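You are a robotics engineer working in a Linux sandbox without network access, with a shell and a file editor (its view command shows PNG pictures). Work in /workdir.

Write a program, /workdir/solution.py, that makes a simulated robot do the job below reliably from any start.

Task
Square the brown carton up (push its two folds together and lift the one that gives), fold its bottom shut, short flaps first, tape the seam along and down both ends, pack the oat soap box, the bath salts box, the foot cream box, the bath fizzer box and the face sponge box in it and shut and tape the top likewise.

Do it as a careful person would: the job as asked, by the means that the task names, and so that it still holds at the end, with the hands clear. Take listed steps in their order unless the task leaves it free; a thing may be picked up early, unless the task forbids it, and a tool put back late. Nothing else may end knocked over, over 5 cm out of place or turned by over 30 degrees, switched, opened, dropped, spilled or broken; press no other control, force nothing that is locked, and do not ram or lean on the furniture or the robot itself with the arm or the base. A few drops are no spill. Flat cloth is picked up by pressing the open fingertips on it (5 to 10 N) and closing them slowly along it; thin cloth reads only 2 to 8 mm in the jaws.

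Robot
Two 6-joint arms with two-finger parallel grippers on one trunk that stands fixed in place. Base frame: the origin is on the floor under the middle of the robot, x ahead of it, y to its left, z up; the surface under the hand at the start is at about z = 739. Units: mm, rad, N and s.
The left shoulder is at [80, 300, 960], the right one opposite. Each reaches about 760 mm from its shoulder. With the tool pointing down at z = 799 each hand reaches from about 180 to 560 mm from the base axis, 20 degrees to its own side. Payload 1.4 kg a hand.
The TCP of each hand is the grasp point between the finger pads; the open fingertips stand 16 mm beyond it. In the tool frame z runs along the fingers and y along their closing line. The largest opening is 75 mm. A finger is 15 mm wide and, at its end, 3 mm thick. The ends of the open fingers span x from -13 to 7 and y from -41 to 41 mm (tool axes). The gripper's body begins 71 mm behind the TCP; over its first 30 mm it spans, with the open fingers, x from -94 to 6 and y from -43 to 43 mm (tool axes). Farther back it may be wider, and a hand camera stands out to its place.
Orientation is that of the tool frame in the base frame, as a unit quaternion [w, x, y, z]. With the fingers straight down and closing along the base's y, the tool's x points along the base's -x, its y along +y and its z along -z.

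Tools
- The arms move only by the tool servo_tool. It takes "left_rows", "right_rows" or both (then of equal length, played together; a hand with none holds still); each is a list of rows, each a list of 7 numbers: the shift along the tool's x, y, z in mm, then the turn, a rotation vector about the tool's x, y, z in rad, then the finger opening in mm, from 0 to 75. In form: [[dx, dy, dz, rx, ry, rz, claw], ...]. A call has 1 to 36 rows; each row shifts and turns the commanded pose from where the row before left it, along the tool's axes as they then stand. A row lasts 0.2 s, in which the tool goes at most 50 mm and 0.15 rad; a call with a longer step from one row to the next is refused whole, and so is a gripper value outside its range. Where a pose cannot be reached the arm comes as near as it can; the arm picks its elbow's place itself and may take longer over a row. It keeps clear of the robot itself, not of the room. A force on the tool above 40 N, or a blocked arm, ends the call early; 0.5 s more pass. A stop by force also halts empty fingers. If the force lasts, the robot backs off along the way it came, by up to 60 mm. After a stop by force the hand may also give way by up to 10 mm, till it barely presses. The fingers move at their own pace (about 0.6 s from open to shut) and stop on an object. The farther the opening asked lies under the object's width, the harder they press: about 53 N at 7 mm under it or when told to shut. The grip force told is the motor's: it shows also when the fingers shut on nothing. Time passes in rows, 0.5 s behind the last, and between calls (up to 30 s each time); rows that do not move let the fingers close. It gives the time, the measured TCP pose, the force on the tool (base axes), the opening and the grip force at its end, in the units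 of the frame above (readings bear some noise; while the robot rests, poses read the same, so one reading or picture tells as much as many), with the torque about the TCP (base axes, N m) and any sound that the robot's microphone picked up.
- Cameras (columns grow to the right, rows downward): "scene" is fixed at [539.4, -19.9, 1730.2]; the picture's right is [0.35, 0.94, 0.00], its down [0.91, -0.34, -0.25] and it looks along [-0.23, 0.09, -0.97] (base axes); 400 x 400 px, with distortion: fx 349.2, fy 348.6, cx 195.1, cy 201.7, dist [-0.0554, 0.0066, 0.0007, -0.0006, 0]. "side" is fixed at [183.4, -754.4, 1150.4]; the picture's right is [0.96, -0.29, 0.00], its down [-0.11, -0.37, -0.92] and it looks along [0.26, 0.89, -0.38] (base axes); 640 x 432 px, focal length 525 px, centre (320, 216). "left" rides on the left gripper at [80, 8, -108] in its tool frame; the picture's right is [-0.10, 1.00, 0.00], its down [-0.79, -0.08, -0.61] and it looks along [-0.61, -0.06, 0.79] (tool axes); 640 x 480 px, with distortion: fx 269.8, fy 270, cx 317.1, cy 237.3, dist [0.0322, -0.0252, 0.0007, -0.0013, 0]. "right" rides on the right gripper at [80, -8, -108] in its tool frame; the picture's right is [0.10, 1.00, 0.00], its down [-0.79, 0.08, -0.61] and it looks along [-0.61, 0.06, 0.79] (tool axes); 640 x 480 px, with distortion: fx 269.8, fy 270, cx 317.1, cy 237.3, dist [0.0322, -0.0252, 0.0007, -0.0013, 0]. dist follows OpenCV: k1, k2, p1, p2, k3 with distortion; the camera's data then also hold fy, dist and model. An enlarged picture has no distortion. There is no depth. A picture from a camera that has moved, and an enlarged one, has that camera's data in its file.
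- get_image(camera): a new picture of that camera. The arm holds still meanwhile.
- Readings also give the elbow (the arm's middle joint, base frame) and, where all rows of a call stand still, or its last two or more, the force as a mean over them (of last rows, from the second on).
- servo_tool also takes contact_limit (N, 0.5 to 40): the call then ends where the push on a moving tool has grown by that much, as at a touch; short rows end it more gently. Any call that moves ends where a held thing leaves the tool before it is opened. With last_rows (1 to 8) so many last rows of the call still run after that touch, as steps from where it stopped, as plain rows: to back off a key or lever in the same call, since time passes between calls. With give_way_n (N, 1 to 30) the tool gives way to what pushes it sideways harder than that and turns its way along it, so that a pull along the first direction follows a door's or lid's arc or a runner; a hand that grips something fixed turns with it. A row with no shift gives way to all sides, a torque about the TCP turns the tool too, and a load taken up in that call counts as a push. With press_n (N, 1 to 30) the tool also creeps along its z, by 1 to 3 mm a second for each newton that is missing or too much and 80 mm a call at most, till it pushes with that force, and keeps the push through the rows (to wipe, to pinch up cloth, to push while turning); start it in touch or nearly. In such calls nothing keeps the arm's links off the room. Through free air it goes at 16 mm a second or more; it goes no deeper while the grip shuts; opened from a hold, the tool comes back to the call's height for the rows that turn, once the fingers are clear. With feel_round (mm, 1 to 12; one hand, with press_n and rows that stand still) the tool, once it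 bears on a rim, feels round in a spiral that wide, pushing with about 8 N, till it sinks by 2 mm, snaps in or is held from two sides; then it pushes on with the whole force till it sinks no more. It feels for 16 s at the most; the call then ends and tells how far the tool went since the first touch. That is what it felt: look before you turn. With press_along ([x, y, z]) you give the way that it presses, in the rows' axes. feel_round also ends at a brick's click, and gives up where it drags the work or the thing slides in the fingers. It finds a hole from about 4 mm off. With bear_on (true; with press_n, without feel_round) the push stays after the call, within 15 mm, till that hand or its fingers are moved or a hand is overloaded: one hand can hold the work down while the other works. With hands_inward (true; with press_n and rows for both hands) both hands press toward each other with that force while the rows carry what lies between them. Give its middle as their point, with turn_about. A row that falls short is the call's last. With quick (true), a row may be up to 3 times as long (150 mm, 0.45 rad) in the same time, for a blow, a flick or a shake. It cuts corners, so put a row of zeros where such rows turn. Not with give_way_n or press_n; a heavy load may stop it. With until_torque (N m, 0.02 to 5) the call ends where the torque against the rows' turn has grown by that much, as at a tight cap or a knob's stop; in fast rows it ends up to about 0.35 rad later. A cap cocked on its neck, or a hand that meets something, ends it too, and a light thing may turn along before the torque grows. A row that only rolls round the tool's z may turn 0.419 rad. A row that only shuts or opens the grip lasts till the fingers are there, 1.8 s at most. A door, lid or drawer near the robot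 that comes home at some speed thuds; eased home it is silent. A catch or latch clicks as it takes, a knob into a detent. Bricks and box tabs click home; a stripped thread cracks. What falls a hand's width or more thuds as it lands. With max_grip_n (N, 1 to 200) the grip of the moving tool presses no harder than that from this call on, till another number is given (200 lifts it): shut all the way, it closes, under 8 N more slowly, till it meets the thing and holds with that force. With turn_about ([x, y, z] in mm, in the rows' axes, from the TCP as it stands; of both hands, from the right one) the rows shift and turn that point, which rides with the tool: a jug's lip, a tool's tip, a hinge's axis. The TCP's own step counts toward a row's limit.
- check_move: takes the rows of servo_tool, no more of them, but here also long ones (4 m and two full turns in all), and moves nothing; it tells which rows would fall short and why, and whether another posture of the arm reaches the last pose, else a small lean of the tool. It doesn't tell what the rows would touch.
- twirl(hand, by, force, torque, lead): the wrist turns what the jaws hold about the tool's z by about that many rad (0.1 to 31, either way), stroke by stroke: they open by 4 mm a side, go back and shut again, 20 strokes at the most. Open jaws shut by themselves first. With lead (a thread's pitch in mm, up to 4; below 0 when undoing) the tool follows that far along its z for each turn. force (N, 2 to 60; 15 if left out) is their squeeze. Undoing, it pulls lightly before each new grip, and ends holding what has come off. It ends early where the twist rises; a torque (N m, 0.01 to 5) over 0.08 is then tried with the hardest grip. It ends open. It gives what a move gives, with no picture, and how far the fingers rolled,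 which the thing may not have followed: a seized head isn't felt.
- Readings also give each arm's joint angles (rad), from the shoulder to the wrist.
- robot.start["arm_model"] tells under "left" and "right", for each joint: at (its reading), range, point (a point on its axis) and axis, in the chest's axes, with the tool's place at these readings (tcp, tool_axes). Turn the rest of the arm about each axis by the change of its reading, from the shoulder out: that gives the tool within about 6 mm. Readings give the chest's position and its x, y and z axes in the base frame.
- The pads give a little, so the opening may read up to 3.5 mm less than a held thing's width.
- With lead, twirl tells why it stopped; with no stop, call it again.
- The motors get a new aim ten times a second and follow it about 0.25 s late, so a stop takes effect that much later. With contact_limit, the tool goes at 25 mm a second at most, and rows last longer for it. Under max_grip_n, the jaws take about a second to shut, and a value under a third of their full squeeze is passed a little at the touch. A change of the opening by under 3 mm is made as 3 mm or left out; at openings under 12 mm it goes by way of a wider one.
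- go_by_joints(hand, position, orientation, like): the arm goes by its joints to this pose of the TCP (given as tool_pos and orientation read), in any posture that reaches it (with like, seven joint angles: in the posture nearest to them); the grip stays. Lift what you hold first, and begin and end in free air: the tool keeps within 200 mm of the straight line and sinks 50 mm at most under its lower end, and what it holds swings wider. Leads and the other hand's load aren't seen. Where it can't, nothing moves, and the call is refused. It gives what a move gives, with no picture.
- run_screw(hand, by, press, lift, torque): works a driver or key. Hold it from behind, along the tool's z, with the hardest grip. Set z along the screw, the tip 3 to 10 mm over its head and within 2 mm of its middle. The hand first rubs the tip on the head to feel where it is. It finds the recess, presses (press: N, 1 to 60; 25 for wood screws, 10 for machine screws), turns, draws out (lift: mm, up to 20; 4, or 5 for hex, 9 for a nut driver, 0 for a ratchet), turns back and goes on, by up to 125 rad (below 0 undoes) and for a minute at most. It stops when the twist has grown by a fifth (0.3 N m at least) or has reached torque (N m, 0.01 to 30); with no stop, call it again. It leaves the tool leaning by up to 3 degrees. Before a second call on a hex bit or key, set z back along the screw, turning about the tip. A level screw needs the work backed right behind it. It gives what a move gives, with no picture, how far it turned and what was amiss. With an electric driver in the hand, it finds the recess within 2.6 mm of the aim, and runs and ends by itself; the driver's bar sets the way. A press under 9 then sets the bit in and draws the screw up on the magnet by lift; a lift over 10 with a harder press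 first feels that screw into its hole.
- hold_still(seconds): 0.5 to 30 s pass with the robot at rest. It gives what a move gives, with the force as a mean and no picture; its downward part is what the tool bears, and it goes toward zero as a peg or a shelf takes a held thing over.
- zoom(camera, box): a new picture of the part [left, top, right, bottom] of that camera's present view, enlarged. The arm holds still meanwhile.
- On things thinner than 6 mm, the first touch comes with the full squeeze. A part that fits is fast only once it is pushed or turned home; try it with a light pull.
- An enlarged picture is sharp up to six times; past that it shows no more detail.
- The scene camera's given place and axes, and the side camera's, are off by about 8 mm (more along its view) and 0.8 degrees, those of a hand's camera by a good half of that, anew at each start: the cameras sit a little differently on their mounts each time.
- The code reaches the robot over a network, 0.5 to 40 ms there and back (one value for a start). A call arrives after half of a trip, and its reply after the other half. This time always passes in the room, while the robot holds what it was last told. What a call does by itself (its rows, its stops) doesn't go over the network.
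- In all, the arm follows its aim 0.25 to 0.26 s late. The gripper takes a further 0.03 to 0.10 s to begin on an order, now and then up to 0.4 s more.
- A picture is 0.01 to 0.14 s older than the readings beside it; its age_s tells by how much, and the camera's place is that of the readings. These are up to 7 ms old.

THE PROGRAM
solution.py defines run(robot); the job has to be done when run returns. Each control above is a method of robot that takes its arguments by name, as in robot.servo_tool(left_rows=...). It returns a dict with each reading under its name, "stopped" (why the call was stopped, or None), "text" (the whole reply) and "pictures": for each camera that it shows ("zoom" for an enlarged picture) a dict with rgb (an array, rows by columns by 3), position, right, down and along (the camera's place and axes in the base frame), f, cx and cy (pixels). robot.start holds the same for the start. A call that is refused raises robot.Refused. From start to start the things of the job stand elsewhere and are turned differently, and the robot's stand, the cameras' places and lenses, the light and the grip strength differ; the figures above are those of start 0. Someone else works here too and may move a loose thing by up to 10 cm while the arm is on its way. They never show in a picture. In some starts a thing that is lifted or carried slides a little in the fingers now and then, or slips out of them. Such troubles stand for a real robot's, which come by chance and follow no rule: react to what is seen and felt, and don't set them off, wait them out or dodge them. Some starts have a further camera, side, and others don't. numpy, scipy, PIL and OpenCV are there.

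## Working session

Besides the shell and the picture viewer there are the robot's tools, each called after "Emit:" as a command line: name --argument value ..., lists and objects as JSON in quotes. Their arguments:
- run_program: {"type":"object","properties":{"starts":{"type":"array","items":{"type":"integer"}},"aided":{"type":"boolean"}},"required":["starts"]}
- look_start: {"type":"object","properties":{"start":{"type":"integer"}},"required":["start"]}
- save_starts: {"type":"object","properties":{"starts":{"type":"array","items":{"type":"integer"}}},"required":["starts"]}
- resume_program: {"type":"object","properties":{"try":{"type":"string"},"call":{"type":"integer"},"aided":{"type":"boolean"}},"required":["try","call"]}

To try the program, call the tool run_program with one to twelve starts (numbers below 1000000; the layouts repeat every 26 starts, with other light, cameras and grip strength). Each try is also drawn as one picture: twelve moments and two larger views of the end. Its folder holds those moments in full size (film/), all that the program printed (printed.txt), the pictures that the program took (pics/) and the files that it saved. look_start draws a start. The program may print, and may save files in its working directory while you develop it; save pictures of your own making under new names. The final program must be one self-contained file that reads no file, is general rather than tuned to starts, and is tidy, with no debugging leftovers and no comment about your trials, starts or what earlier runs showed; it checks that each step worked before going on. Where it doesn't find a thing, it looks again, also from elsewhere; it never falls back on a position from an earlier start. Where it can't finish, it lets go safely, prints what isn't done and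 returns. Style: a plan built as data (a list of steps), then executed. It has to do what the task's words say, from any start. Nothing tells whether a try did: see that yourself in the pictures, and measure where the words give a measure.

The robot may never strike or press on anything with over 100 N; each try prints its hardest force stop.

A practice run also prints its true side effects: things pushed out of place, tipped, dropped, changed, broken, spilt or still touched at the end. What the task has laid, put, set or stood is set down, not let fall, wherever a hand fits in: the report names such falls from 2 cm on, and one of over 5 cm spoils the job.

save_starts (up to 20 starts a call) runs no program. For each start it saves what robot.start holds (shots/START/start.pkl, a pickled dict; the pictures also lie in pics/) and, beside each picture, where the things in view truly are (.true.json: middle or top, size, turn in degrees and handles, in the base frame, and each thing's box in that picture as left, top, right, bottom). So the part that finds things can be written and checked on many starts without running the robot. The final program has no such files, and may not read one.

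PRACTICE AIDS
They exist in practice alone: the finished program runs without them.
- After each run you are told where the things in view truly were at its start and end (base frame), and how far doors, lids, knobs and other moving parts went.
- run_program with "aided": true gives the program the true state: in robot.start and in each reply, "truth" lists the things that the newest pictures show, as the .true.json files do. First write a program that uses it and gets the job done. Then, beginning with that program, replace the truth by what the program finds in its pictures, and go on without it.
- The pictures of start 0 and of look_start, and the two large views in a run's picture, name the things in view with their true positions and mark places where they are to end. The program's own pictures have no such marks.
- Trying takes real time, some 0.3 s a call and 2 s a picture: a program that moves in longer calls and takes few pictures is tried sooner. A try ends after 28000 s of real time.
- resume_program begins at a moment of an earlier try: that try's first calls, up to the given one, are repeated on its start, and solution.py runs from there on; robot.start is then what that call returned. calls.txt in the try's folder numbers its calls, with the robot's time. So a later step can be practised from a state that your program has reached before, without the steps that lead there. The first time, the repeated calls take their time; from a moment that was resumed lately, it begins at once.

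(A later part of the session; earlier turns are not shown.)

```bash
cd /workdir && cat src/b_motion.py; cat go.sh at.sh lg.sh
```

```text
from a_geometry import *

# ---------------------------------------------------------------- motion

Aim = namedtuple("Aim", "pose grip force near", defaults=(None, ZERO, ()))
Aim.__doc__ = """A tool pose, the finger opening, the force to put on the work there,
and the blocks that nothing but shut fingertips may touch."""
Load = namedtuple("Load", "names grasp balls weight centre contact")
Load.__doc__ = """What a hand carries: the names of its blocks, the tool's pose on it, and in the
tool frame the balls that fill it, its weight's centre and the point that does the work."""
NO_LOAD = Load((), Pose(), np.zeros((0, 4)), 0, ZERO, TIP)
DOWN = axes(-UP, -EX)
TURNS = [turn(UP, way) @ turn(EY, -lean) @ turn(UP, roll - way) @ DOWN
         for lean in range(0, 76, 15)
         for way in np.linspace(0, 360, max(1, round(22 * sin(lean))), endpoint=False)
         for roll in range(0, 360, 30)]
PARKED = vec(0.1, -0.7, 2.1, 1.15, 1.57, 0)


def tip_at(point, R):
    return Pose(point - R @ TIP, R)


def shifted(path, by):
    return [aim._replace(pose=aim.pose + by) for aim in path]


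class Arm:
    """One arm. Its poses are true ones; its joint angles and its command are the motors'."""

    def __init__(self, hand):
        self.hand = hand
        self.base, self.offsets = Pose(), np.zeros(6)
        self.aim = self.command = None
        self.load, self.push, self.astray = NO_LOAD, ZERO, False

    def pose_at(self, q):
        return self.base @ tool_pose(self.hand, q + self.offsets)

    def solve(self, pose):
        """Joint angles for a pose, and how far (rad) they are from any limit."""
        q, margin = joints(self.hand, self.base.inverse() @ pose)
        q -= self.offsets
        return q, min(margin, *(q - JOINT_LOW).tolist(), *(JOINT_HIGH - q).tolist())

    def joints(self):
        return self.solve(self.aim.pose)[0]

    def yielding(self, aim):
        """The joint angles under whose command the soft joints come to rest at the aim."""
        q = self.solve(aim.pose)[0]
        torque = joint_torque(self.hand, q + self.offsets, self.load.contact, aim.force)
        torque += joint_torque(self.hand, q + self.offsets, self.load.centre, UP * self.load.weight)
        return np.clip(q + torque / JOINT_STIFFNESS, JOINT_LOW, JOINT_HIGH)

    def balls(self, q, grip=None):
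        grip = self.aim.grip if grip is None else grip
        carried = np.vstack([hand_balls(self.hand, grip), self.load.balls])
        balls = arm_balls(self.hand, np.atleast_2d(q) + self.offsets, carried)
        balls[..., :3] = self.base @ balls[..., :3]
        return balls


class Rig:
    """The robot, its last readings and the blocks that its arms keep clear of."""

    berth, doubted = 10, ()

    def __init__(self, robot):
        self.robot = robot
        self.reading = robot.start
        self.arms = {h: Arm(h) for h in SIDE}
        self.blocks = {}
        self.sounds = []
        self.random = np.random.default_rng(0)
        self.take_stock()

    def take_stock(self, *hands):
        """Take the measured poses for the commanded ones."""
        for h in hands or SIDE:
            arm = self.arms[h]
            arm.command, arm.astray = self.read_pose(h), bool(hands)
            arm.aim = Aim(self.pose(h), 0 if arm.load.weight else min(75, max(0, self.width(h))))

    def read_pose(self, hand):
        w, x, y, z = self.reading[hand + "_orientation"]
        return Pose(self.reading[hand + "_tool_pos"], Rotation.from_quat([x, y, z, w]).as_matrix())

    def angles(self, hand):
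        return joints(hand, self.read_pose(hand))[0]

    def pose(self, hand):
        return self.arms[hand].pose_at(self.angles(hand))

    def width(self, hand):
        return self.reading[hand + "_width"]

    def force(self, hand):
        return vec(*self.reading.get(hand + "_mean force", self.reading[hand + "_force"]))

    def wait(self, seconds):
        self.reading = self.robot.hold_still(seconds=seconds)

    def move(self, paths, speed=25, rest=0):
        """Lead the hands through lists of aims, together, at so many mm a row."""
        paths = {h: [p] if isinstance(p, Aim) else p for h, p in paths.items()}
        tracks = {h: [self.arms[h].aim] for h in paths}
        for i in range(max(map(len, paths.values()))):
            legs, count = {}, 1
            for h, path in paths.items():
                a, b = tracks[h][-1], path[min(i, len(path) - 1)]
                legs[h] = a, b
                contact = self.arms[h].load.contact
                count = max(count, norm(b.pose.p - a.pose.p) / speed, norm(b.force - a.force) / 4,
                            norm(b.pose @ contact - a.pose @ contact) / speed,
                            norm(turn_vector(a.pose.R.T @ b.pose.R)) / min(0.13, speed / 150))
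            count = int(np.ceil(count - 1e-6))
            for h, (a, b) in legs.items():
                pivot = Pose(self.arms[h].load.contact)
                tracks[h] += [Aim((a.pose @ pivot).toward(b.pose @ pivot, t) @ pivot.inverse(),
                                  a.grip if b.grip is None else b.grip,
                                  a.force + (b.force - a.force) * t)
                              for t in np.arange(1, count + 1) / count]
        steps = [{h: track[k] for h, track in tracks.items()}
                 for k in range(1, len(tracks[next(iter(tracks))]))]
        self.play(steps + steps[-1:] * rest)

    def play(self, steps, **options):
        rows, origins = {h: [] for h in steps[0]}, []
        for k, step in enumerate(steps):
            commands = {h: tool_pose(h, self.arms[h].yielding(aim)) for h, aim in step.items()}
            jumps = [self.arms[h].command.inverse() @ c for h, c in commands.items()]
            count = 1 + int(max(max(norm(j.p) / 49, norm(turn_vector(j.R)) / 0.147) for j in jumps))
            origins += [k] * count
            for h, aim in step.items():
                arm = self.arms[h]
                first = arm.command
                for t in np.arange(1, count + 1) / count:
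                    command = first.toward(commands[h], t)
                    row = arm.command.inverse() @ command
                    rows[h].append([float(v) for v in (*row.p, *turn_vector(row.R), aim.grip)])
                    arm.command, arm.aim, arm.push = command, aim, aim.force
        aims = {h: arm.aim for h, arm in self.arms.items()}
        for k in range(0, len(origins), 36):
            self.reading = self.robot.servo_tool(**{h + "_rows": r[k:k + 36] for h, r in rows.items()}, **options)
            self.sounds += re.findall(r"\w+", str(self.reading.get("heard", "")))
            self.berth = min(20, self.berth + 3 * ("meet the robot's body" in self.reading["text"]))
            trouble = self.reading["stopped"]
            for h, arm in self.arms.items():
                arm.astray |= h + " hand out of reach" in self.reading["text"]
                if arm.load.weight and (self.width(h) < 12 or h + " hand): the held thing left" in str(trouble)):
                    trouble, arm.load = "the %s has slipped from the fingers" % arm.load.names[0], NO_LOAD
            if self.reading["stopped"]:
                self.take_stock()
            if idle := re.search(r"row (\d+).*the held thing left", str(trouble)):
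                return self.play([{**aims, **step} for step in steps[origins[k + int(idle[1]) - 1]:]], **options)
            if trouble:
                raise Failed(trouble)

    def resync(self, hand):
        """After a row that fell short, bring the robot's command back to the one kept here."""
        arm = self.arms[hand]
        if arm.astray:
            x, y, z, w = Rotation.from_matrix(arm.command.R).as_quat().tolist()
            try:
                self.reading = self.robot.go_by_joints(hand=hand, position=arm.command.p.tolist(),
                                                       orientation=[w, x, y, z])
                arm.astray = False
            except self.robot.Refused:
                self.take_stock(hand)

    def shift(self, hand, by, **options):
        aim = self.arms[hand].aim
        self.move({hand: Aim(aim.pose + by, aim.grip)}, **options)

    def grip(self, hand, opening, force=200):
        self.play([{hand: self.arms[hand].aim._replace(grip=opening)}] * 3, max_grip_n=force)

    def lag(self, hand, aim):
        contact = self.arms[hand].load.contact
        return aim.pose @ contact - self.pose(hand) @ contact

    def steer(self, hand, path, speed, limit=20):
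        """Follow a path aim by aim, making up for where the soft arm comes to rest; gives the last lag."""
        trim = ZERO
        for aim in path:
            self.move({hand: aim._replace(pose=aim.pose + trim)}, speed, rest=1)
            lag = self.lag(hand, aim)
            if norm(lag) > limit:
                raise Failed("the %s hand has met something on its way" % hand)
            trim = np.clip(trim + 0.7 * lag, -8, 8)
        return lag

    def lead(self, paths, speed):
        """Follow paths with a thing between both hands' tips, squeezing along the line between them."""
        trims, swing = {h: ZERO for h in SIDE}, np.eye(3)
        for pair in zip(*(paths[h] for h in SIDE)):
            aims = dict(zip(SIDE, pair))
            self.move({h: aim._replace(pose=aim.pose + trims[h], force=swing @ aim.force)
                       for h, aim in aims.items()}, speed, rest=1)
            lags = {h: self.lag(h, aim) * (1, 1, 0) for h, aim in aims.items()}
            line = pair[0].pose @ TIP - pair[1].pose @ TIP
            askew = lags["left"] - lags["right"]
            trims = {h: np.clip(trims[h] + 0.5 * (lags[h] - s * unit(line) * (askew @ unit(line)) / 2), -30, 30)
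                     for h, s in SIDE.items()}
            swing = turn(UP, heading(line - askew) - heading(line))
            self.lags = getattr(self, "lags", [])[-20:] + ["%d,%d/%d,%d" % (*lags["left"][:2], *lags["right"][:2])]  # DEV
            if max(map(norm, lags.values())) > 45 or askew @ unit(line) > 24:
                raise Failed("the fingertips have slipped")

    def gaps(self, hand, q, grip=None, ignore=()):
        """Clearance (mm) of the arm at each of the joint angles."""
        balls = self.arms[hand].balls(q, grip)
        ignore = (*ignore, *self.arms[hand].load.names)
        blocks = ROBOT_BLOCKS + [b for name, b in self.blocks.items() if name not in ignore]
        gaps = [block_gap(balls, block) for block in blocks]
        gaps.append(block_gap(balls[:, :-LINK_BALLS], Block(Pose(SHOULDER * (1, SIDE[hand], 1)), vec(55, 55, 55))))
        if "other arm" not in ignore:
            other = self.arms[OTHER[hand]]
            gaps.append(ball_gap(balls, other.balls(other.joints())) - 10)
        return np.min(gaps, 0)

    def ease(self, paths, ignore=(), beat=-np.inf):
        """How easily the paths can be followed; below zero they cannot."""
        score, angles = 1, {}
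        for h, path in paths.items():
            angles[h] = []
            for aim in path:
                q, margin = self.arms[h].solve(aim.pose)
                score = min(score, margin - 0.05)
                if score <= beat:
                    return score
                angles[h].append(q)
        for h, path in paths.items():
            for aim, q in zip(path, angles[h]):
                if aim.near and score > beat:
                    balls = self.arms[h].balls(q, aim.grip)[:, 0 if aim.grip else FINGERTIP_BALLS:]
                    score = min(score, *(block_gap(balls, block)[0] / 25 for block in aim.near))
        if score <= beat:
            return score
        grips = {h: max(a.grip or 0 for a in path) for h, path in paths.items()}
        commands = {h: [(self.arms[h].yielding(aim) if aim.force.any() else q) - self.arms[h].offsets
                        for aim, q in zip(path, angles[h])] for h, path in paths.items()}
        balls = {h: self.arms[h].balls(angles[h] + commands[h], grips[h]) for h in paths}
        if len(paths) == 2:
            ignore = (*ignore, "other arm")
            score = min(score, (ball_gap(*balls.values()).min() - 8) / 50)
        for h in paths:
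            score = min(score, self.gaps(h, angles[h], grips[h], ignore).min() / 60,
                        (block_gap(balls[h], ROBOT_BLOCKS[0]).min() - self.berth) / 30)
        return score

    def best(self, make, options, ignore=(), enough=np.inf, least=-np.inf):
        """The easiest of the paths that make(*option) gives: (ease, option, paths).

        An option that has just failed counts as barely possible.
        """
        best = (least, None, None)
        for option in options:
            paths = make(*option)
            score = self.ease(paths, ignore, best[0]) if paths else least
            if self.doubted and score > best[0] and str(option) in self.doubted:
                score = min(score, 0.06)
            if score > best[0]:
                best = (score, option, paths)
            if score >= enough:
                break
        return best

    def route(self, hand, goal, grip, ignore):
        """Joint angles that lead from the arm's aim to the goal through free air."""
        first = self.arms[hand].joints()
        ends = np.array([first, goal])
        weight = vec(450, 450, 400, 250, 200, 130) + 150 * bool(self.arms[hand].load.weight > 3)
        end_gaps = self.gaps(hand, ends, grip, ignore)

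        def free(a, b, room):
            q = np.linspace(a, b, int(norm((b - a) * weight) / 20) + 2)
            away = norm((q[:, None] - ends) * weight)
            needed = np.minimum(room, (end_gaps - 3 + 0.1 * away).min(1))
            return all((self.gaps(hand, q[k::3], grip, ignore) >= needed[k::3]).all()
                       for k in (1, 0, 2)[:len(q)])

        def length(way):
            return norm(np.diff(way, axis=0) * weight).sum()

        low, high = JOINT_LOW + vec(.2, .8, .5, .1, .25, .1), JOINT_HIGH - vec(.2, .2, .1, .1, .25, .1)
        for room, spread in ((35, 0.5), (25, 0.8), (15, 1.2), (8, 1.2)):
            ways = [ends]
            for _ in range(300):
                size = spread * self.random.uniform(0.2, 1)
                common = self.random.normal(0, size, 6)
                shares = [(0.5,), (0.1, 0.9), (0, 1), (0.1,), (0.9,)][self.random.integers(5)]
                vias = [first + (goal - first) * t + common + self.random.normal(0, size / 3, 6)
                        for t in shares]
                ways.append(np.array([first, *np.clip(vias, low, high), goal]))
            for way in sorted(ways, key=length):
                if all(free(a, b, room) for a, b in zip(way, way[1:])):
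                    return way
        raise Failed("no free way for the %s arm" % hand)

    def travel(self, hand, aim, ignore=(), speed=40):
        """Go to an aim round everything known."""
        self.resync(hand)
        grip = self.arms[hand].aim.grip if aim.grip is None else aim.grip
        way = self.route(hand, self.arms[hand].solve(aim.pose)[0], grip, ignore)
        path = []
        for a, b in zip(way, way[1:]):
            line = np.linspace(a, b, 9)
            p, R, _ = forward(hand, line)
            rows = max(norm(np.diff(p + R @ self.arms[hand].load.contact, axis=0)).max() / speed,
                       norm(np.diff(p, axis=0)).max() / speed,
                       norm(turn_vector(np.swapaxes(R[:-1], 1, 2) @ R[1:])).max() / 0.125,
                       np.abs(b - a).max() / 8 / 0.2) * 8.4
            path += [Aim(self.arms[hand].pose_at(q), grip) for q in np.linspace(a, b, int(rows) + 2)[1:]]
            path.append(path[-1])
        self.move({hand: path}, speed)
        self.resync(hand)

    def park(self, *hands):
        for h in hands or SIDE:
            if norm(self.arms[h].joints() - PARKED) > 0.02:
                self.travel(h, Aim(self.arms[h].pose_at(PARKED)))

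    def withdraw(self):
        """Ease off whatever the hands press on, and raise them till they are clear."""
        paths = {}
        for h, arm in self.arms.items():
            paths[h] = [Aim(arm.aim.pose + -15 * arm.push / max(norm(arm.push), 1), arm.aim.grip)]
            while len(paths[h]) < 11 and self.gaps(h, arm.solve(paths[h][-1].pose)[0], None, ["other arm"]) < 15:
                higher = paths[h][-1].pose.back(8) + 14 * UP
                if arm.solve(higher)[1] < 0:
                    break
                paths[h].append(Aim(higher, arm.aim.grip))
        self.move(paths, 12)
cat > /workdir/solution.py <<F
import sys; sys.path.insert(0,'/workdir/dev')
from devjob import *
def run(robot): logged(robot,$1)
F
# at.sh RUN STEP : call number to resume from
t=$(grep "^== $2 " runs/$1/log.txt | sed 's/.*(\([0-9]*\) s.*/\1/'); awk -v t=$t '$4=="hold_still" && $2>t-1.2 && $2<t+1.2 {n=$1} END {print n}' runs/$1/calls.txt
# lg.sh RUN FROMSTEP [TOSTEP] [exclude]
sed -n "/^== $2 /,/^== ${3:-99} /p" runs/$1/log.txt | grep -vE "${4:-lags|roll |station}" | cut -c1-135
```

```bash
cd /workdir && cat src/f_bench.py; cat dev/devjob.py; ls runs | tail -30
```

```text
from e_paths import *

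# ---------------------------------------------------------------- what is on the table

SURVEY = [(-0.03, 0.13, 2.53, -0.35, 1.13, 1.62), (-0.01, 0.46, 1.95, 0.53, 0.68, 1.43),
          (1.0, 0.56, 0.96, 1.33, 1.82, 1.69), (0.84, 0.83, 0.83, 1.18, 1.72, -0.83),
          (0.89, -0.08, 2.62, 0, 2.41, -1.8), (0.24, 0.25, 1.26, 1.36, 1.21, -1.45)]
EASY = 0.25
MOVES = vec(*itertools.product(range(-270, 181, 30), range(-240, 241, 40), range(-88, 89, 8)))
NUDGES = vec(*itertools.product((0, 15, -15), (0, 10, -10, 20, -20), (0, 4, -4)))
Ways = namedtuple("Ways", "make options load", defaults=(NO_LOAD,))
Ways.__doc__ = "The paths make(*option) that would do a thing, with this load in the right hand."


def ways(make, *choices, load=NO_LOAD):
    return Ways(make, list(itertools.product(*choices)), load)


def together(left, right, match=lambda a, b: True):
    options = [pair for pair in itertools.product(left.options, right.options) if match(*pair)]
    return Ways(lambda a, b: {**left.make(*a), **right.make(*b)}, options)


def inside(block, area):
    """How far a block keeps from the edges of the one that it stands on."""
    at = area.pose.inverse() @ block.pose
    return (area.half - np.abs(at.p) - np.abs(at.R) @ block.half)[:2].min()


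class Bench:
    """Keeps track of the things on the table, and chooses places and paths among them."""

    def __init__(self, robot):
        self.rig = Rig(robot)
        self.eyes = Eyes(self.rig)
        self.table = self.height = self.carton = self.gun = self.gun_home = None
        self.guesses, self.chosen, self.packed = [], [], {}

    def note(self, *what, **how):  # DEV
        pass  # DEV

    def survey(self):
        rig, eyes, height = self.rig, self.eyes, 739
        rig.blocks = {"table": Block(Pose((900, 0, 750)), vec(750, 1200, 80)),
                      "leaflet": Block(Pose((800, 0, 850)), vec(240, 900, 400)),
                      "wall": Block(Pose((400, 580, 1000)), vec(900, 200, 900))}
        rig.park("right", "left")
        views = [eyes.look("scene", vec(520, y, height), 560) for y in (-330, 0, 330)]
        more = []
        for h, target in (("left", vec(470, 330, height)), ("right", vec(430, -520, height))):
            for q in SURVEY:
                rig.travel(h, Aim(tool_pose(h, q), 75))
                more.append(eyes.look(h))
            eyes.peer(h, target, 390)
            views.append(eyes.look(h))
            rig.park(h)
            views.append(eyes.look(h))
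        self.height = eyes.calibrate(views + more, height)
        self.note("survey", views=views + more)  # DEV
        self.table = table = find_table(views + more, self.height)
        rig.blocks = {"table": table, "leaflet": find_leaflet(views, table),
                      "wall": Block(table.pose @ Pose((0, table.half[1] + 200, 0)), vec(1500, 200, 1500))}
        self.take_inventory(views)

    def take_inventory(self, views):
        blocks, table = self.rig.blocks, self.table
        self.gun = table.pose @ Pose(table.half * (0, -0.8, 1))
        self.see_gun(views)
        self.gun_home = self.gun
        blocks["tape tray"] = find_tray(views, (170, 335, 12), self.gun @ Pose((-140, 50, -29)))
        spots = [spot(views, name, table, 22, 30, self.screens()) for name in GIFTS]
        places = [place for place, amount in spots if amount > 0.3]
        middle = np.median(places or [table.pose @ (table.half * (-0.5, 0.6, 1)) + 22 * UP], 0)
        close = self.eyes.watch(middle, hands=["left"])
        blocks["gift tray"] = tray = find_tray(views + close, (190, 280, 12), Pose(middle - 16 * UP))
        for name in GIFTS:
            blocks[name] = Block(tray.pose, GIFTS[name] / 2)
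            self.see_gift(name, views + close)
        x, y, _ = (tray.pose.p + self.gun @ HANDLE) / 2
        self.guesses = [lying(level(x, y, self.height + 7, heading(self.gun @ HUB - tray.pose.p)), 0)]
        self.see_carton(views)

    def trays(self):
        return [block for name, block in self.rig.blocks.items() if name.endswith("tray")]

    def screens(self):
        return [block for name, block in self.rig.blocks.items()
                if name in ("leaflet", "tape gun", "handle", "carton")]

    def seek(self, what, find, place, views):
        """Find a thing in the given views, else in new ones of its place and of those beside it."""
        places = [place + y * self.table.pose.R[:, 1] for y in (0, 130, -130)]
        others = (outlook(at) for at in places for outlook in (self.eyes.watch, self.eyes.overlook))
        for views in itertools.chain([views] if views else [], others):
            found = find(views, NEAR) or find(views, FAR)
            self.note(what, views=views, found=found)  # DEV
            if found:
                return found
        raise Failed("the %s is not to be seen" % what)

    def see_gun(self, views=None):
        def find(views, reach):
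            return find_gun(views, self.table, self.gun if self.gun_home and reach == NEAR else None)
        self.mark("tape gun", self.seek("tape gun", find, self.gun @ HUB, views))

    def see_gift(self, name, views=None):
        blocks = self.rig.blocks
        x, y, _ = place = blocks[name].pose.p
        sizes = [np.roll(2 * blocks[name].half, k) for k in range(1 if views else 3)]

        def find(views, reach):
            area = self.table if reach == FAR else Block(Pose((x, y, self.height)), vec(60, 60, 0))
            return find_gift(views, area, name, sizes, blocks["gift tray"], self.screens())
        blocks[name] = self.seek(name, find, place, views)

    def see(self, name, views=None):
        """Find the tape gun or a box again; gives its pose."""
        if name in GIFTS:
            self.see_gift(name, views)
        else:
            self.see_gun(views)
        return self.place(name)

    def place(self, name):
        return self.rig.blocks[name].pose if name in GIFTS else self.gun

    def mark(self, name, pose):
        blocks = self.rig.blocks
        if name in GIFTS:
            blocks[name] = blocks[name]._replace(pose=pose)
        else:
            self.gun = pose
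            blocks.update(gun_blocks(pose))

    def see_packed(self, name, box, views):
        """Note where a box lies in the carton's frame, if its edges show near where it should."""
        frame, walls = self.carton.pose, self.carton.panels()[:8]
        pose, support = Tracer(views, None, walls).locate(solid(2 * box.half), frame @ box.pose, 24, range(-12, 13, 4), 4)
        self.note(name, views=views, found=pose, option=support)  # DEV
        if support < 0.45:
            raise Failed("the %s does not show in the carton" % name)
        self.packed[name] = box._replace(pose=frame.inverse() @ pose)
        self.rig.blocks.pop(name, None)

    def see_lost(self, name):
        """Look for a box in the carton, and else beside it."""
        carton, sizes = self.carton, [np.roll(GIFTS[name], k) for k in range(3)]
        self.eyes.peer(PACKER, carton.pose.p, 380, (0, 25))
        views = [self.eyes.look(PACKER), *self.eyes.watch(carton.pose.p)]
        floor = Block(carton.pose @ Pose((FLOOR + self.base(name) - 7) * UP), vec(100, 65, 0))
        box = find_gift(views, floor, name, sizes, None, carton.panels()[:8])
        self.note(name, views=views, found=box)  # DEV
        if box:
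            self.packed[name] = box._replace(pose=carton.pose.inverse() @ box.pose)
            self.rig.blocks.pop(name, None)
        else:
            self.see_gift(name)

    def base(self, name):
        """How high over the carton's floor a box is to rest."""
        under = self.packed.get(SLOTS[name].under)
        return 2 * under.half[2] if under else 0

    def see_load(self, hand, pivot=ZERO, swing=6):
        """Measure how a load has shifted in the fingers, and swung about a point of the tool's frame."""
        arm, tool = self.rig.arms[hand], self.rig.pose(hand)
        name, view = arm.load.names[0], self.eyes.look(hand)
        view.free[:] = np.inf
        half = self.rig.blocks[name].half

        def held(x):
            return tool @ Pose(pivot + x[:3], turn(EY, x[3])) @ Pose(-pivot) @ arm.load.grasp.inverse()

        if name in GIFTS:
            x = Tracer([view], name).refine(lambda x: [Block(held(x), half)], (7, 1, 2, swing))
        else:
            x = fit_reel(view, held, (7, 1.5, 0, swing))
        arm.load = load(name, half, held(x * (1, 0, 1, 1)).inverse() @ tool)
        self.note("load", option=tuple(x.round(1)), views=[view])  # DEV
        return norm(x[:3])

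    def see_carton(self, views=None):
        """Find the carton in whichever of the guessed states fits best."""
        def find(views, reach):
            tracer = Tracer(views)
            for yaw in (0, 90, -90, 180) if reach == FAR and self.guesses[0].below else [0]:
                fits = [find_carton(tracer, guess.moved((0, 0, yaw)), reach) for guess in self.guesses]
                carton, support = max(fits, key=lambda fit: fit[1])
                self.supports = [fit[1] for fit in fits]  # DEV
                if support > 0.48:
                    return carton.at(carton.pose) if yaw else carton
        self.expect(self.seek("carton", find, self.guesses[0].pose.p, views))

    def expect(self, carton, *others):
        self.carton, self.guesses = carton, [carton, *others]
        self.rig.blocks["carton"] = carton.bounds()

    def rate(self, ways, ignore=(), **limits):
        """The ease of the best of some ways, its option and its paths."""
        arm = self.rig.arms["right"]
        held, arm.load = arm.load, ways.load
        best = self.rig.best(ways.make, ways.options, ("carton", "other arm", *ignore), **limits)
        arm.load = held
        return best

    def choose(self, purpose, ways, ignore=(), enough=EASY + 0.1, least=-0.15):
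        """The option and the paths of the best of some ways."""
        ease, option, paths = self.rate(ways, ignore, least=least, enough=enough)
        self.note(purpose, ease=ease, option=option)  # DEV
        if not paths:
            raise Failed("the arms have no room for " + purpose)
        self.chosen = [option]
        return option, paths

    def room(self, block, own=("carton",), overhang=0):
        """How far a block on the table is from its edge, from other things and from a hand at the gun."""
        points = stretches([block]).mean(1)
        balls = np.column_stack([points, np.zeros(len(points))])
        others = [Block(b.pose, b.half + {"leaflet": 0, "handle": (20, 20, 60)}.get(name, 60 * UP))
                  for name, b in self.rig.blocks.items() if name not in ("table", *own)]
        return min(inside(block, self.table) + overhang, *(block_gap(balls, other) for other in others + ROBOT_BLOCKS))

    def spots(self, name, half, wish):
        """The free poses on its tray and on the table for a thing's foot, those near a wish first."""
        tray, table = "gift tray" if name in GIFTS else "tape tray", self.table
        block = self.rig.blocks[tray]
        places = [(block.pose @ Pose((x, y, 1)), tray) for x in (0, -28, 28) for y in range(-110, 111, 22)]
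        places += [(table.pose @ Pose(table.half * (-1, 0, 1) + (x, y, 0)), None)
                   for x in range(75, 400, 45) for y in range(-520, 521, 26)]
        for place, under in sorted(places, key=lambda spot: norm((spot[0].p - wish)[:2]) + 150 * (not spot[1]))[:180]:
            for yaw in range(0, 360, 15 if name in GIFTS else 5):
                foot = Block(place @ level(*half * UP, yaw), half)
                if (not under or inside(foot, block) > 20) and self.room(foot, (name, "handle", under)) > 25:
                    yield foot.pose

    def station(self, carton, needs, space=lambda carton: [carton]):
        """A place near a carton's with room for space(carton), where needs(carton) can be done."""
        def cost(move):
            return 0.08 * move.any() + norm(move * (1, 1, 2)) / 3000 + max(0, 410 - carton.pose.p[0] - move[0]) / 1500

        overhang = 45 if carton.below else 0 if carton.is_upright else 55
        best, chosen, found = -0.4, ZERO, carton
        between = MOVES + self.rig.random.uniform(0.3, 0.7, 3) * (30, 40, 8)
        for moves in (MOVES, NUDGES, between, NUDGES):
            if moves is between and best + cost(chosen) > 0.14:
                break
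            for move in sorted(moves + chosen * (moves is NUDGES), key=cost):
                least = best + cost(move)
                if least >= EASY:
                    break
                moved = carton.moved(move)
                room = min(self.room(state.bounds(), overhang=overhang) for state in space(moved))
                ease = min(EASY, (room + 8 * carton.is_flat) / 80)
                for need in needs(carton.at(moved.pose)) if ease > least else ():
                    ease = min(ease, self.rate(need, ["table"], enough=ease, least=least)[0])
                    if ease <= least:
                        break
                if ease > least:
                    best, chosen, found = ease - cost(move), move, moved
        self.note("station", ease=best, option=(*found.pose.p[:2], heading(found.pose.R[:, 0]), apart(found.pose, carton.pose)))  # DEV
        return found
import sys,traceback,contextlib; sys.path.insert(0,'/workdir/dev')
from dbg import *
from g_job import *
def short(o):
    if isinstance(o,Pose): return '%d,%d/%d'%(*o.p[:2],heading(o.R[:,0]))
    if isinstance(o,(tuple,list)): return '('+' '.join(short(x) for x in o)+')'
    if isinstance(o,np.ndarray): return str(o[:,2].round(1)) if o.ndim==2 else str(o.round())
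    return '%.3g'%o if isinstance(o,float) else str(o)
def compare(s,what,f):
    T=s.rig.robot.T; I=lambda v:','.join('%d'%round(x) for x in v)
    if not f: return 'NOTHING '+I(100*np.array(s.supports if what=='carton' else []))
    P=getattr(f,'pose',f); o='%s az%d'%(I(P.p[:2]),heading(P.R[:,0]))+(' sk%.1f f%s q%s'%(f.skew,I(f.flaps),I(100*np.array(s.supports))) if what=='carton' else '')
    try:
        if what=='carton':
            c=true_carton(T,1 if f.below else -1); return o+' | err %s a%.1f sk%.1f f%s'%(I(P.p-c.pose.p),wrap(heading(P.R[:,0])-heading(c.pose.R[:,0])),c.skew,I(np.nan_to_num(c.flaps,nan=-99)))
        if what=='tape gun': t=T['red tape gun']; return o+' | err %s a%.1f'%(I(P@(-233,33,0)-t['handles'][0]),wrap(heading(P.R[:,0])-t['yaw']))
        t=T['brown carton' if 'flat' in what else what]; return o+' | err %s a%.1f'%(I(P@(-75*('flat' in what),0,0)-t['centre']),wrap(heading(P.R[:,0])-t['yaw'],90))
    except Exception: return o
class Dev(Job):
    def __init__(s,robot):
        spy=Spy(robot); old=spy.saved()
        if old: s.__dict__.update(old); s.rig.robot=spy; s.rig.reading=spy.start; s.rig.sounds=[]; s.__dict__.setdefault('packed',{}); s.__dict__.setdefault('guesses',[s.carton]); s.rig.blocks.pop('gun',0) and s.mark('tape gun',s.gun)
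        else:
            Job.__init__(s,spy); s.rig.cams={c:dict(p,rgb=np.zeros(np.shape(p['rgb'])[:2]+(1,),np.uint8)) for c,p in spy.start['pictures'].items() if c=='side'}
        def keep():
            s.rig.reading={k:v for k,v in s.rig.reading.items() if k!='pictures'}; return s.__dict__
        spy.keep=keep; s.t0=time.time()
        if DRY: robot.rig=s.rig; robot.job=s
    def note(s,what,ease=None,option=None,views=None,**k):
        if ease is not None or option is not None: print(' ',what,'' if ease is None else '%.2f'%ease,short(option),'cpu%d'%(time.time()-s.t0) if DRY else '',flush=True)
        if 'failed' in k:
            if not DRY:
                print('  tips',*[s.carton.top.inverse()@(s.rig.pose(h)@TIP) for h in SIDE if s.carton],[f.lineno for f in traceback.extract_tb(sys.exc_info()[2]) if 'g_job' in f.filename]); snap(s.rig,'#%d'%s.rig.robot.n,SIDE,s.carton and s.carton.pose.p)
                views=[s.eyes.look('scene',s.carton and s.carton.pose.p),*map(s.eyes.look,SIDE)]
            s.left-=1
            if not s.left: raise Stop()
        if DRY: return
        if 'snap' in k: snap(s.rig,'#%d %s'%(s.rig.robot.n,what),[h for h,a in s.rig.arms.items() if a.aim.grip<70],k['snap'])
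        if 'inside' in k:
            T=s.rig.robot.T; s.seenT={**getattr(s,'seenT',{}),**T}
            try: c=true_carton(T,1).pose
            except Exception: c=s.carton.pose+vec(-2,0,-1)
            print('   in:',*['%s %s %d'%(n.split()[1],(c.inverse()@T[n]['centre']).round().astype(int),wrap(T[n].get('yaw',0)-heading(c.R[:,0]),180)) for n in GIFTS if n in T and norm(c.p-T[n]['centre'])<120])
        if 'found' in k: print('   saw',what,compare(s,what,k['found']),flush=True)
        if views:
            with open('views.pkl','ab') as f: pickle.dump((what,views,s.rig.robot.T,s.carton,s.height,s.rig.blocks,{h:s.rig.pose(h) for h in SIDE}),f)
    def do(s,first=0,last=None,tries=4):
        first=first or s.rig.robot.step
        if last and last<0: last=first-last
        for k,step in list(enumerate(PLAN))[first:last]:
            s.rig.wait(.5); print('== %d %s (%.0f s, #%d)'%(k,' '.join(step.goal.split()[:4]),s.rig.reading['clock'],s.rig.robot.n),flush=True); s.rig.robot.save(True); s.left=tries
            if not s.attempt(step): print('GIVEN UP'); break
        if last is None: s.attempt(Step('clear',Job.let_go))
        s.rig.wait(.5); s.rig.robot.save(True)
class Stop(Exception): pass
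def logged(robot,*a):
    with open('log.txt','w') as f, contextlib.redirect_stdout(f):
        try: Dev(robot).do(*a)
        except Stop: print('STOPPED')
        except Exception: print('CRASH',traceback.format_exc()[-500:].replace('\n','|'))
    L=open('log.txt').read().splitlines(); k=''
    for l in L:
        if l.startswith('=='): k=l.split()[1]
        elif l and l[0] not in ' #': print('[%s]'%k,l if 'CRASH' in l else l.split(': ',1)[-1][:70])
    print('last step',k)
093_start36
093_start38
094_start16
095_start1
095_start16
095_start3
095_start5
096_start40
096_start41
096_start42
096_start43
096_start44
096_start45
096_start46
096_start47
096_start48
096_start49
096_start50
096_start51
097_start43
097_start45
098_start45
099_start45
100_start45
101_start17
101_start19
101_start23
101_start4
101_start43
101_start45
```

```bash
cd /workdir && for r in 101_start43 101_start45 101_start17 101_start19; do echo "#### $r"; sh lg.sh $r 1 4 | head -40; done
```

```text
#### 101_start43
== 1 push the carton's folds (95 s, #41)
  slide 0.22 (481,71/112 [140.  -3.   0.] ((10 0 0) (40 0 75))) 
   saw carton 489,66 az112 sk90.0 f0,0,0,0 q69 | err 3,-5,3 a-0.9 sk88.0 f0,0,0,0
  slide 0.16 (473,65/116 [140.  -3.   0.] ((10 0 0) (25 0 75))) 
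   saw carton 473,72 az117 sk90.0 f0,0,0,0 q68 | err 0,1,2 a-0.6 sk88.0 f0,0,0,0
  squaring 0.11 ((-20 30 0) (-20 42 0.6)) 
  shut  ([ 2. -3.  4.] [ 4.  8. -2.] 362 7.7) 
#79 shut L e[ 8 -6  2] F[-6 15  1] w0 R e[-4  8  2] F[  8 -16   4] w8 c[478  60 743] az118 w0 th2.0 
   saw carton 468,76 az118 sk53.2 f0,1,-1,0 q61,24,37,36,37,30 | err -1,0,1 a-0.6 sk53.4 f0,0,0,0
== 2 square the carton up (204 s, #91)
  squaring 0.15 ((20 36 0) (20 42 0.6)) 
#95 square L e[ 3 -2  1] F[-2  2  1] w0 R e[ 33 -17  13] F[ 5 -6  4] w67 c[466 109 827] az123 w-2 th59.6 
  span  274 
#97 span L e[ 3 -2  1] F[-1  4  2] w0 R e[ -2 -30 -32] F[ 4 -8 11] w66 c[464  98 808] az120 w-2 th59.6 
square the carton up: the carton has not come square between the hands
  tips [170.2  47.4 -72.6] [-78.5 -68.8 -76.2] [651, 352]
#98 L e[ 3 -2  1] F[-1  4  2] w0 R e[ -2 -30 -32] F[ 4 -8 11] w66 c[464  98 808] az120 w-2 th59.6 
  >> stopped in row 4 (right hand): the held thing left the tool; the commanded pose is now the measured one
   saw carton NOTHING 35,23,40,32,27,26
   saw carton NOTHING 46,29,47,41,29,29
   saw carton NOTHING 39,32,37,29,25,25
   saw carton NOTHING 43,27,46,40,34,28
   saw carton NOTHING 39,37,40,29,25,28
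   saw carton 448,108 az144 sk67.9 f2,-1,-3,1 q43,21,48,30,25,30 | err 59,-38,-31 a179.6 sk57.7 f0,1,-99,1
  squaring -0.40 None 
square the carton up: the arms have no room for squaring
  tips [  83.3 -204.5  -81.4] [ -60.5 -246.   386.2] [651, 346, 292]
#137 L e[0 3 1] F[0 0 1] w75 R e[0 0 0] F[0 0 1] w75 c[389 146 801] az-34 w0 th32.3 fb1 ft1
   saw carton NOTHING 45
   saw carton NOTHING 45
   saw carton NOTHING 40
   saw carton NOTHING 43
   saw carton NOTHING 39
   saw carton NOTHING 46
square the carton up: the carton is not to be seen
  tips [ 119.2 -191.7  -95.6] [ -61.6 -246.2  387.1] [649, 637]
#173 L e[0 1 2] F[0 1 0] w75 R e[ 1 -1  0] F[0 0 0] w75 c[389 146 801] az-34 w0 th32.3 fb1 ft1
STOPPED
#### 101_start45
== 1 push the carton's folds (104 s, #45)
  slide 0.28 (483,94/121 [140.  -3.   0.] ((10 0 0) (25 0 75))) 
   saw carton 480,94 az122 sk90.0 f0,0,0,0 q67 | err -2,-1,2 a-0.2 sk88.0 f0,0,0,0
  squaring 0.21 ((-20 36 0.2) (-20 36 0.6)) 
  shut  ([ 7. -2.  3.] [ 5. 10. -3.] 362 10.3) 
#66 shut L e[ 7 -6  2] F[-8 16  2] w0 R e[-5  8  1] F[ 11 -13   4] w10 c[490  84 740] az124 w0 th2.0 
   saw carton 472,108 az123 sk51.7 f0,1,-2,0 q63,43,39,40,38,31 | err -1,1,0 a-0.0 sk52.9 f0,0,-1,0
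== 2 square the carton up (170 s, #78)
  squaring 0.23 ((-20 30 0.2) (-20 42 0.6)) 
#82 square L e[ 2 -2  4] F[-2  4  2] w0 R e[ 35 -16  14] F[ 7 -7  4] w67 c[471 143 822] az129 w-1 th56.7 rb-1
  >> stopped in row 8 (right hand): the held thing left the tool; the commanded pose is now the measured one
  span  277 
#85 span L e[ 2 -2  3] F[-4  3  4] w0 R e[  4 -32 -36] F[ 6 -7 10] w66 c[472 131 800] az126 w0 th56.8 rb4
square the carton up: the carton has not come square between the hands
  tips [169.6  46.2 -31.5] [-84.8 -64.3 -36.5] [651, 352]
#86 L e[ 2 -2  3] F[-4  3  4] w0 R e[  4 -32 -36] F[ 6 -7 10] w66 c[472 131 801] az126 w0 th56.8 rb4
   saw carton 442,167 az131 sk51.7 f-2,3,1,-2 q61,26,38,38,32,30 | err -2,4,-4 a0.6 sk53.0 f0,0,1,0
  squaring -0.19 ((20 36 0) (20 30 0.6)) 
  >> stopped in row 15 (left hand): the force on the tool passed its limit at 44 N (the readings are from after the stop); the commande
square the carton up: stopped in row 15 (left hand): the force on the tool passed its limit at 44 N (the readings are from after the st
  tips [191.1  33.2 -73.6] [-96.5 -71.8 -58.2] [651, 346, 128]
#103 L e[0 0 0] F[0 1 2] w0 R e[0 0 0] F[-1 -1  0] w59 c[435 191 796] az129 w0 th51.1 rb1
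   saw carton 444,178 az127 sk52.0 f-1,-1,0,-1 q61,47,35,40,34,30 | err 5,1,-9 a0.1 sk52.9 f0,0,1,0
  squaring -0.15 ((0 30 0) (0 42 0.6)) 
  >> stopped in row 16 (left hand): the force on the tool passed its limit at 46 N (the readings are from after the stop); the commande
square the carton up: stopped in row 16 (left hand): the force on the tool passed its limit at 46 N (the readings are from after the st
  tips [183.1  29.2 -48.7] [-101.2  -52.8  -37.4] [651, 346, 128]
#121 L e[0 0 0] F[-1  0  2] w0 R e[0 0 0] F[-1 -2  0] w58 c[439 183 789] az129 w0 th40.5 rb1
STOPPED
#### 101_start17
== 1 push the carton's folds (100 s, #41)
  slide 0.23 (482,75/113 [140.  -3.   0.] ((10 0 0) (40 0 75))) 
   saw carton 493,83 az116 sk90.0 f0,0,0,0 q70 | err -2,6,3 a0.9 sk88.0 f0,0,0,0
  slide 0.19 (477,73/112 [140.  -3.   0.] ((10 0 0) (25 0 75))) 
   saw carton 486,73 az113 sk90.0 f0,0,0,0 q72 | err 1,3,3 a0.5 sk88.0 f0,0,0,0
  squaring 0.21 ((-20 36 0) (-20 42 0.6)) 
  shut  ([ 1. -3.  3.] [ 4.  9. -2.] 361 8.2) 
#79 shut L e[ 6 -8  1] F[-7 17  3] w0 R e[-4  8  2] F[  8 -17   5] w8 c[488  54 739] az113 w0 th2.0 
   saw carton 480,76 az113 sk53.6 f0,1,-1,0 q61,29,35,40,33,31 | err 0,3,2 a0.1 sk53.8 f0,0,0,0
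== 2 square the carton up (212 s, #91)
  squaring 0.22 ((0 36 0) (0 42 0.6)) 
#95 square L e[ 3 -1  2] F[1 4 2] w0 R e[ 31 -18  11] F[ 4 -9  5] w68 c[480 111 821] az119 w-1 th61.6 
  span  272 
#97 span L e[ 3 -1  1] F[-1  3  1] w0 R e[ -2 -26 -29] F[ 2 -9 12] w66 c[479 102 804] az117 w0 th61.9 
square the carton up: the carton has not come square between the hands
  tips [171.8  46.4 -53.2] [-73.6 -70.1 -59.2] [651, 352]
#98 L e[ 3 -1  1] F[-1  3  1] w0 R e[ -2 -26 -29] F[ 2 -9 12] w66 c[479 102 804] az117 w0 th61.9 
  >> stopped in row 4 (right hand): the held thing left the tool; the commanded pose is now the measured one
   saw carton 474,121 az120 sk53.8 f-1,-1,-3,0 q60,27,34,39,34,29 | err 2,5,-1 a0.5 sk54.2 f0,0,0,0
  squaring -0.14 ((0 36 0) (0 42 0.4)) 
#116 square L e[ 3  1 11] F[-7  7 16] w0 R e[ 28 -34   4] F[  7 -13   6] w68 c[472 140 818] az123 w-3 th54.1 
  span  281 
#118 span L e[ 3  1 11] F[-8  8 16] w0 R e[  5 -27 -30] F[ 4 -8  8] w68 c[474 131 801] az122 w-2 th51.3 rb2
square the carton up: the carton has not come square between the hands
  tips [172.6  36.5 -54.3] [-90.1 -63.5 -49. ] [651, 352]
#119 L e[ 3  1 11] F[-8  8 16] w0 R e[  5 -27 -30] F[ 4 -8  8] w68 c[474 131 801] az122 w-2 th51.3 rb2
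  >> stopped in row 5 (right hand): the held thing left the tool; the commanded pose is now the measured one
   saw carton 481,114 az120 sk53.0 f-2,1,0,0 q57,26,34,36,32,30 | err 3,3,-2 a0.0 sk55.1 f0,0,1,0
  squaring -0.12 ((20 30 0.4) (20 42 0.6)) 
  >> stopped in row 4 (left hand): the force on the tool passed its limit at 40 N (the readings are from after the stop); the commanded
square the carton up: stopped in row 4 (left hand): the force on the tool passed its limit at 40 N (the readings are from after the sto
  tips [185.   34.6 -68.6] [-153.9  -33.6  -69.5] [651, 346, 128]
#137 L e[0 0 0] F[0 0 0] w0 R e[0 0 0] F[-4 -1  0] w34 c[481 108 776] az120 w0 th31.4 rb1
STOPPED
#### 101_start19
== 1 push the carton's folds (100 s, #41)
  slide 0.28 (469,92/121 [140.  -3.   0.] ((10 0 0) (25 0 75))) 
   saw carton 471,94 az120 sk90.0 f0,0,0,0 q70 | err -2,-1,2 a0.6 sk88.0 f0,0,0,0
  squaring 0.25 ((0 30 0.2) (0 30 0.6)) 
  shut  ([ 6. -2.  2.] [ 6.  9. -2.] 362 13) 
#61 shut L e[ 7 -6  2] F[-9 15  2] w0 R e[-6  9  1] F[  9 -15   4] w13 c[481  84 746] az120 w0 th2.0 
   saw carton 466,103 az119 sk51.8 f-2,-1,-1,0 q59,28,33,37,30,24 | err 0,-1,0 a-0.2 sk53.1 f0,0,0,0
== 2 square the carton up (163 s, #73)
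  squaring 0.21 ((0 30 0.2) (0 42 0.6)) 
#77 square L e[ 4 -2  4] F[-2  3  4] w0 R e[ 37 -14  29] F[ 0 -4  4] w63 c[466 141 837] az125 w-1 th56.7 kb1
  >> stopped in row 5 (right hand): the held thing left the tool; the commanded pose is now the measured one
  span  271 
#80 span L e[4 1 3] F[-4  5  6] w0 R e[ -8 -28 -46] F[ 5 -7 11] w66 c[464 129 810] az120 w0 th62.2 kb1
square the carton up: the carton has not come square between the hands
  tips [170.5  46.1 -54.6] [-74.7 -69.5 -56.1] [651, 352]
#81 L e[4 1 3] F[-4  5  6] w0 R e[ -8 -28 -46] F[ 5 -7 11] w66 c[464 129 810] az120 w0 th62.2 kb1
  >> stopped in row 4 (right hand): the held thing left the tool; the commanded pose is now the measured one
   saw carton 459,144 az122 sk52.0 f-4,-1,2,1 q53,24,30,35,32,25 | err 2,1,-3 a0.1 sk53.6 f0,0,0,1
  squaring 0.14 ((0 30 0) (0 42 0.6)) 
#99 square L e[10 -3  7] F[-3  4  5] w0 R e[ 34 -16  24] F[ 5 -8  6] w68 c[456 174 835] az128 w1 th57.5 kb2
  >> stopped in row 8 (right hand): the held thing left the tool; the commanded pose is now the measured one
  span  275 
#102 span L e[10 -2  7] F[-3  2  5] w0 R e[  3 -36 -45] F[ 4 -8 11] w67 c[457 158 807] az124 w0 th57.6 kb2
square the carton up: the carton has not come square between the hands
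  tips [165.   42.6 -57.8] [-87.  -66.9 -54.1] [651, 352]
#103 L e[10 -2  7] F[-3  2  5] w0 R e[  3 -36 -45] F[ 4 -8 11] w67 c[457 158 807] az124 w0 th57.6 kb2
   saw carton 445,179 az126 sk54.7 f0,-1,1,-3 q58,34,31,41,31,27 | err 1,2,-8 a-0.1 sk53.4 f0,1,1,1
  squaring -0.14 ((0 30 0) (0 42 0.6)) 
#120 square L e[-1  6 15] F[-14  12  29] w0 R e[ 27 -28   4] F[  6 -14   9] w68 c[443 208 822] az129 w0 th50.2 kb2
  span  283 
#122 span L e[-1  6 15] F[-14  13  28] w0 R e[  6 -29 -31] F[ 8 -8 10] w67 c[446 197 805] az127 w0 th45.4 kb-2 rb6
square the carton up: the carton has not come square between the hands
  tips [179.8  31.9 -54.1] [-86.3 -62.5 -44. ] [651, 352]
#123 L e[-1  6 15] F[-14  13  28] w0 R e[  6 -29 -31] F[ 8 -8 10] w67 c[446 197 805] az127 w0 th45.4 kb-2 rb6
STOPPED
```

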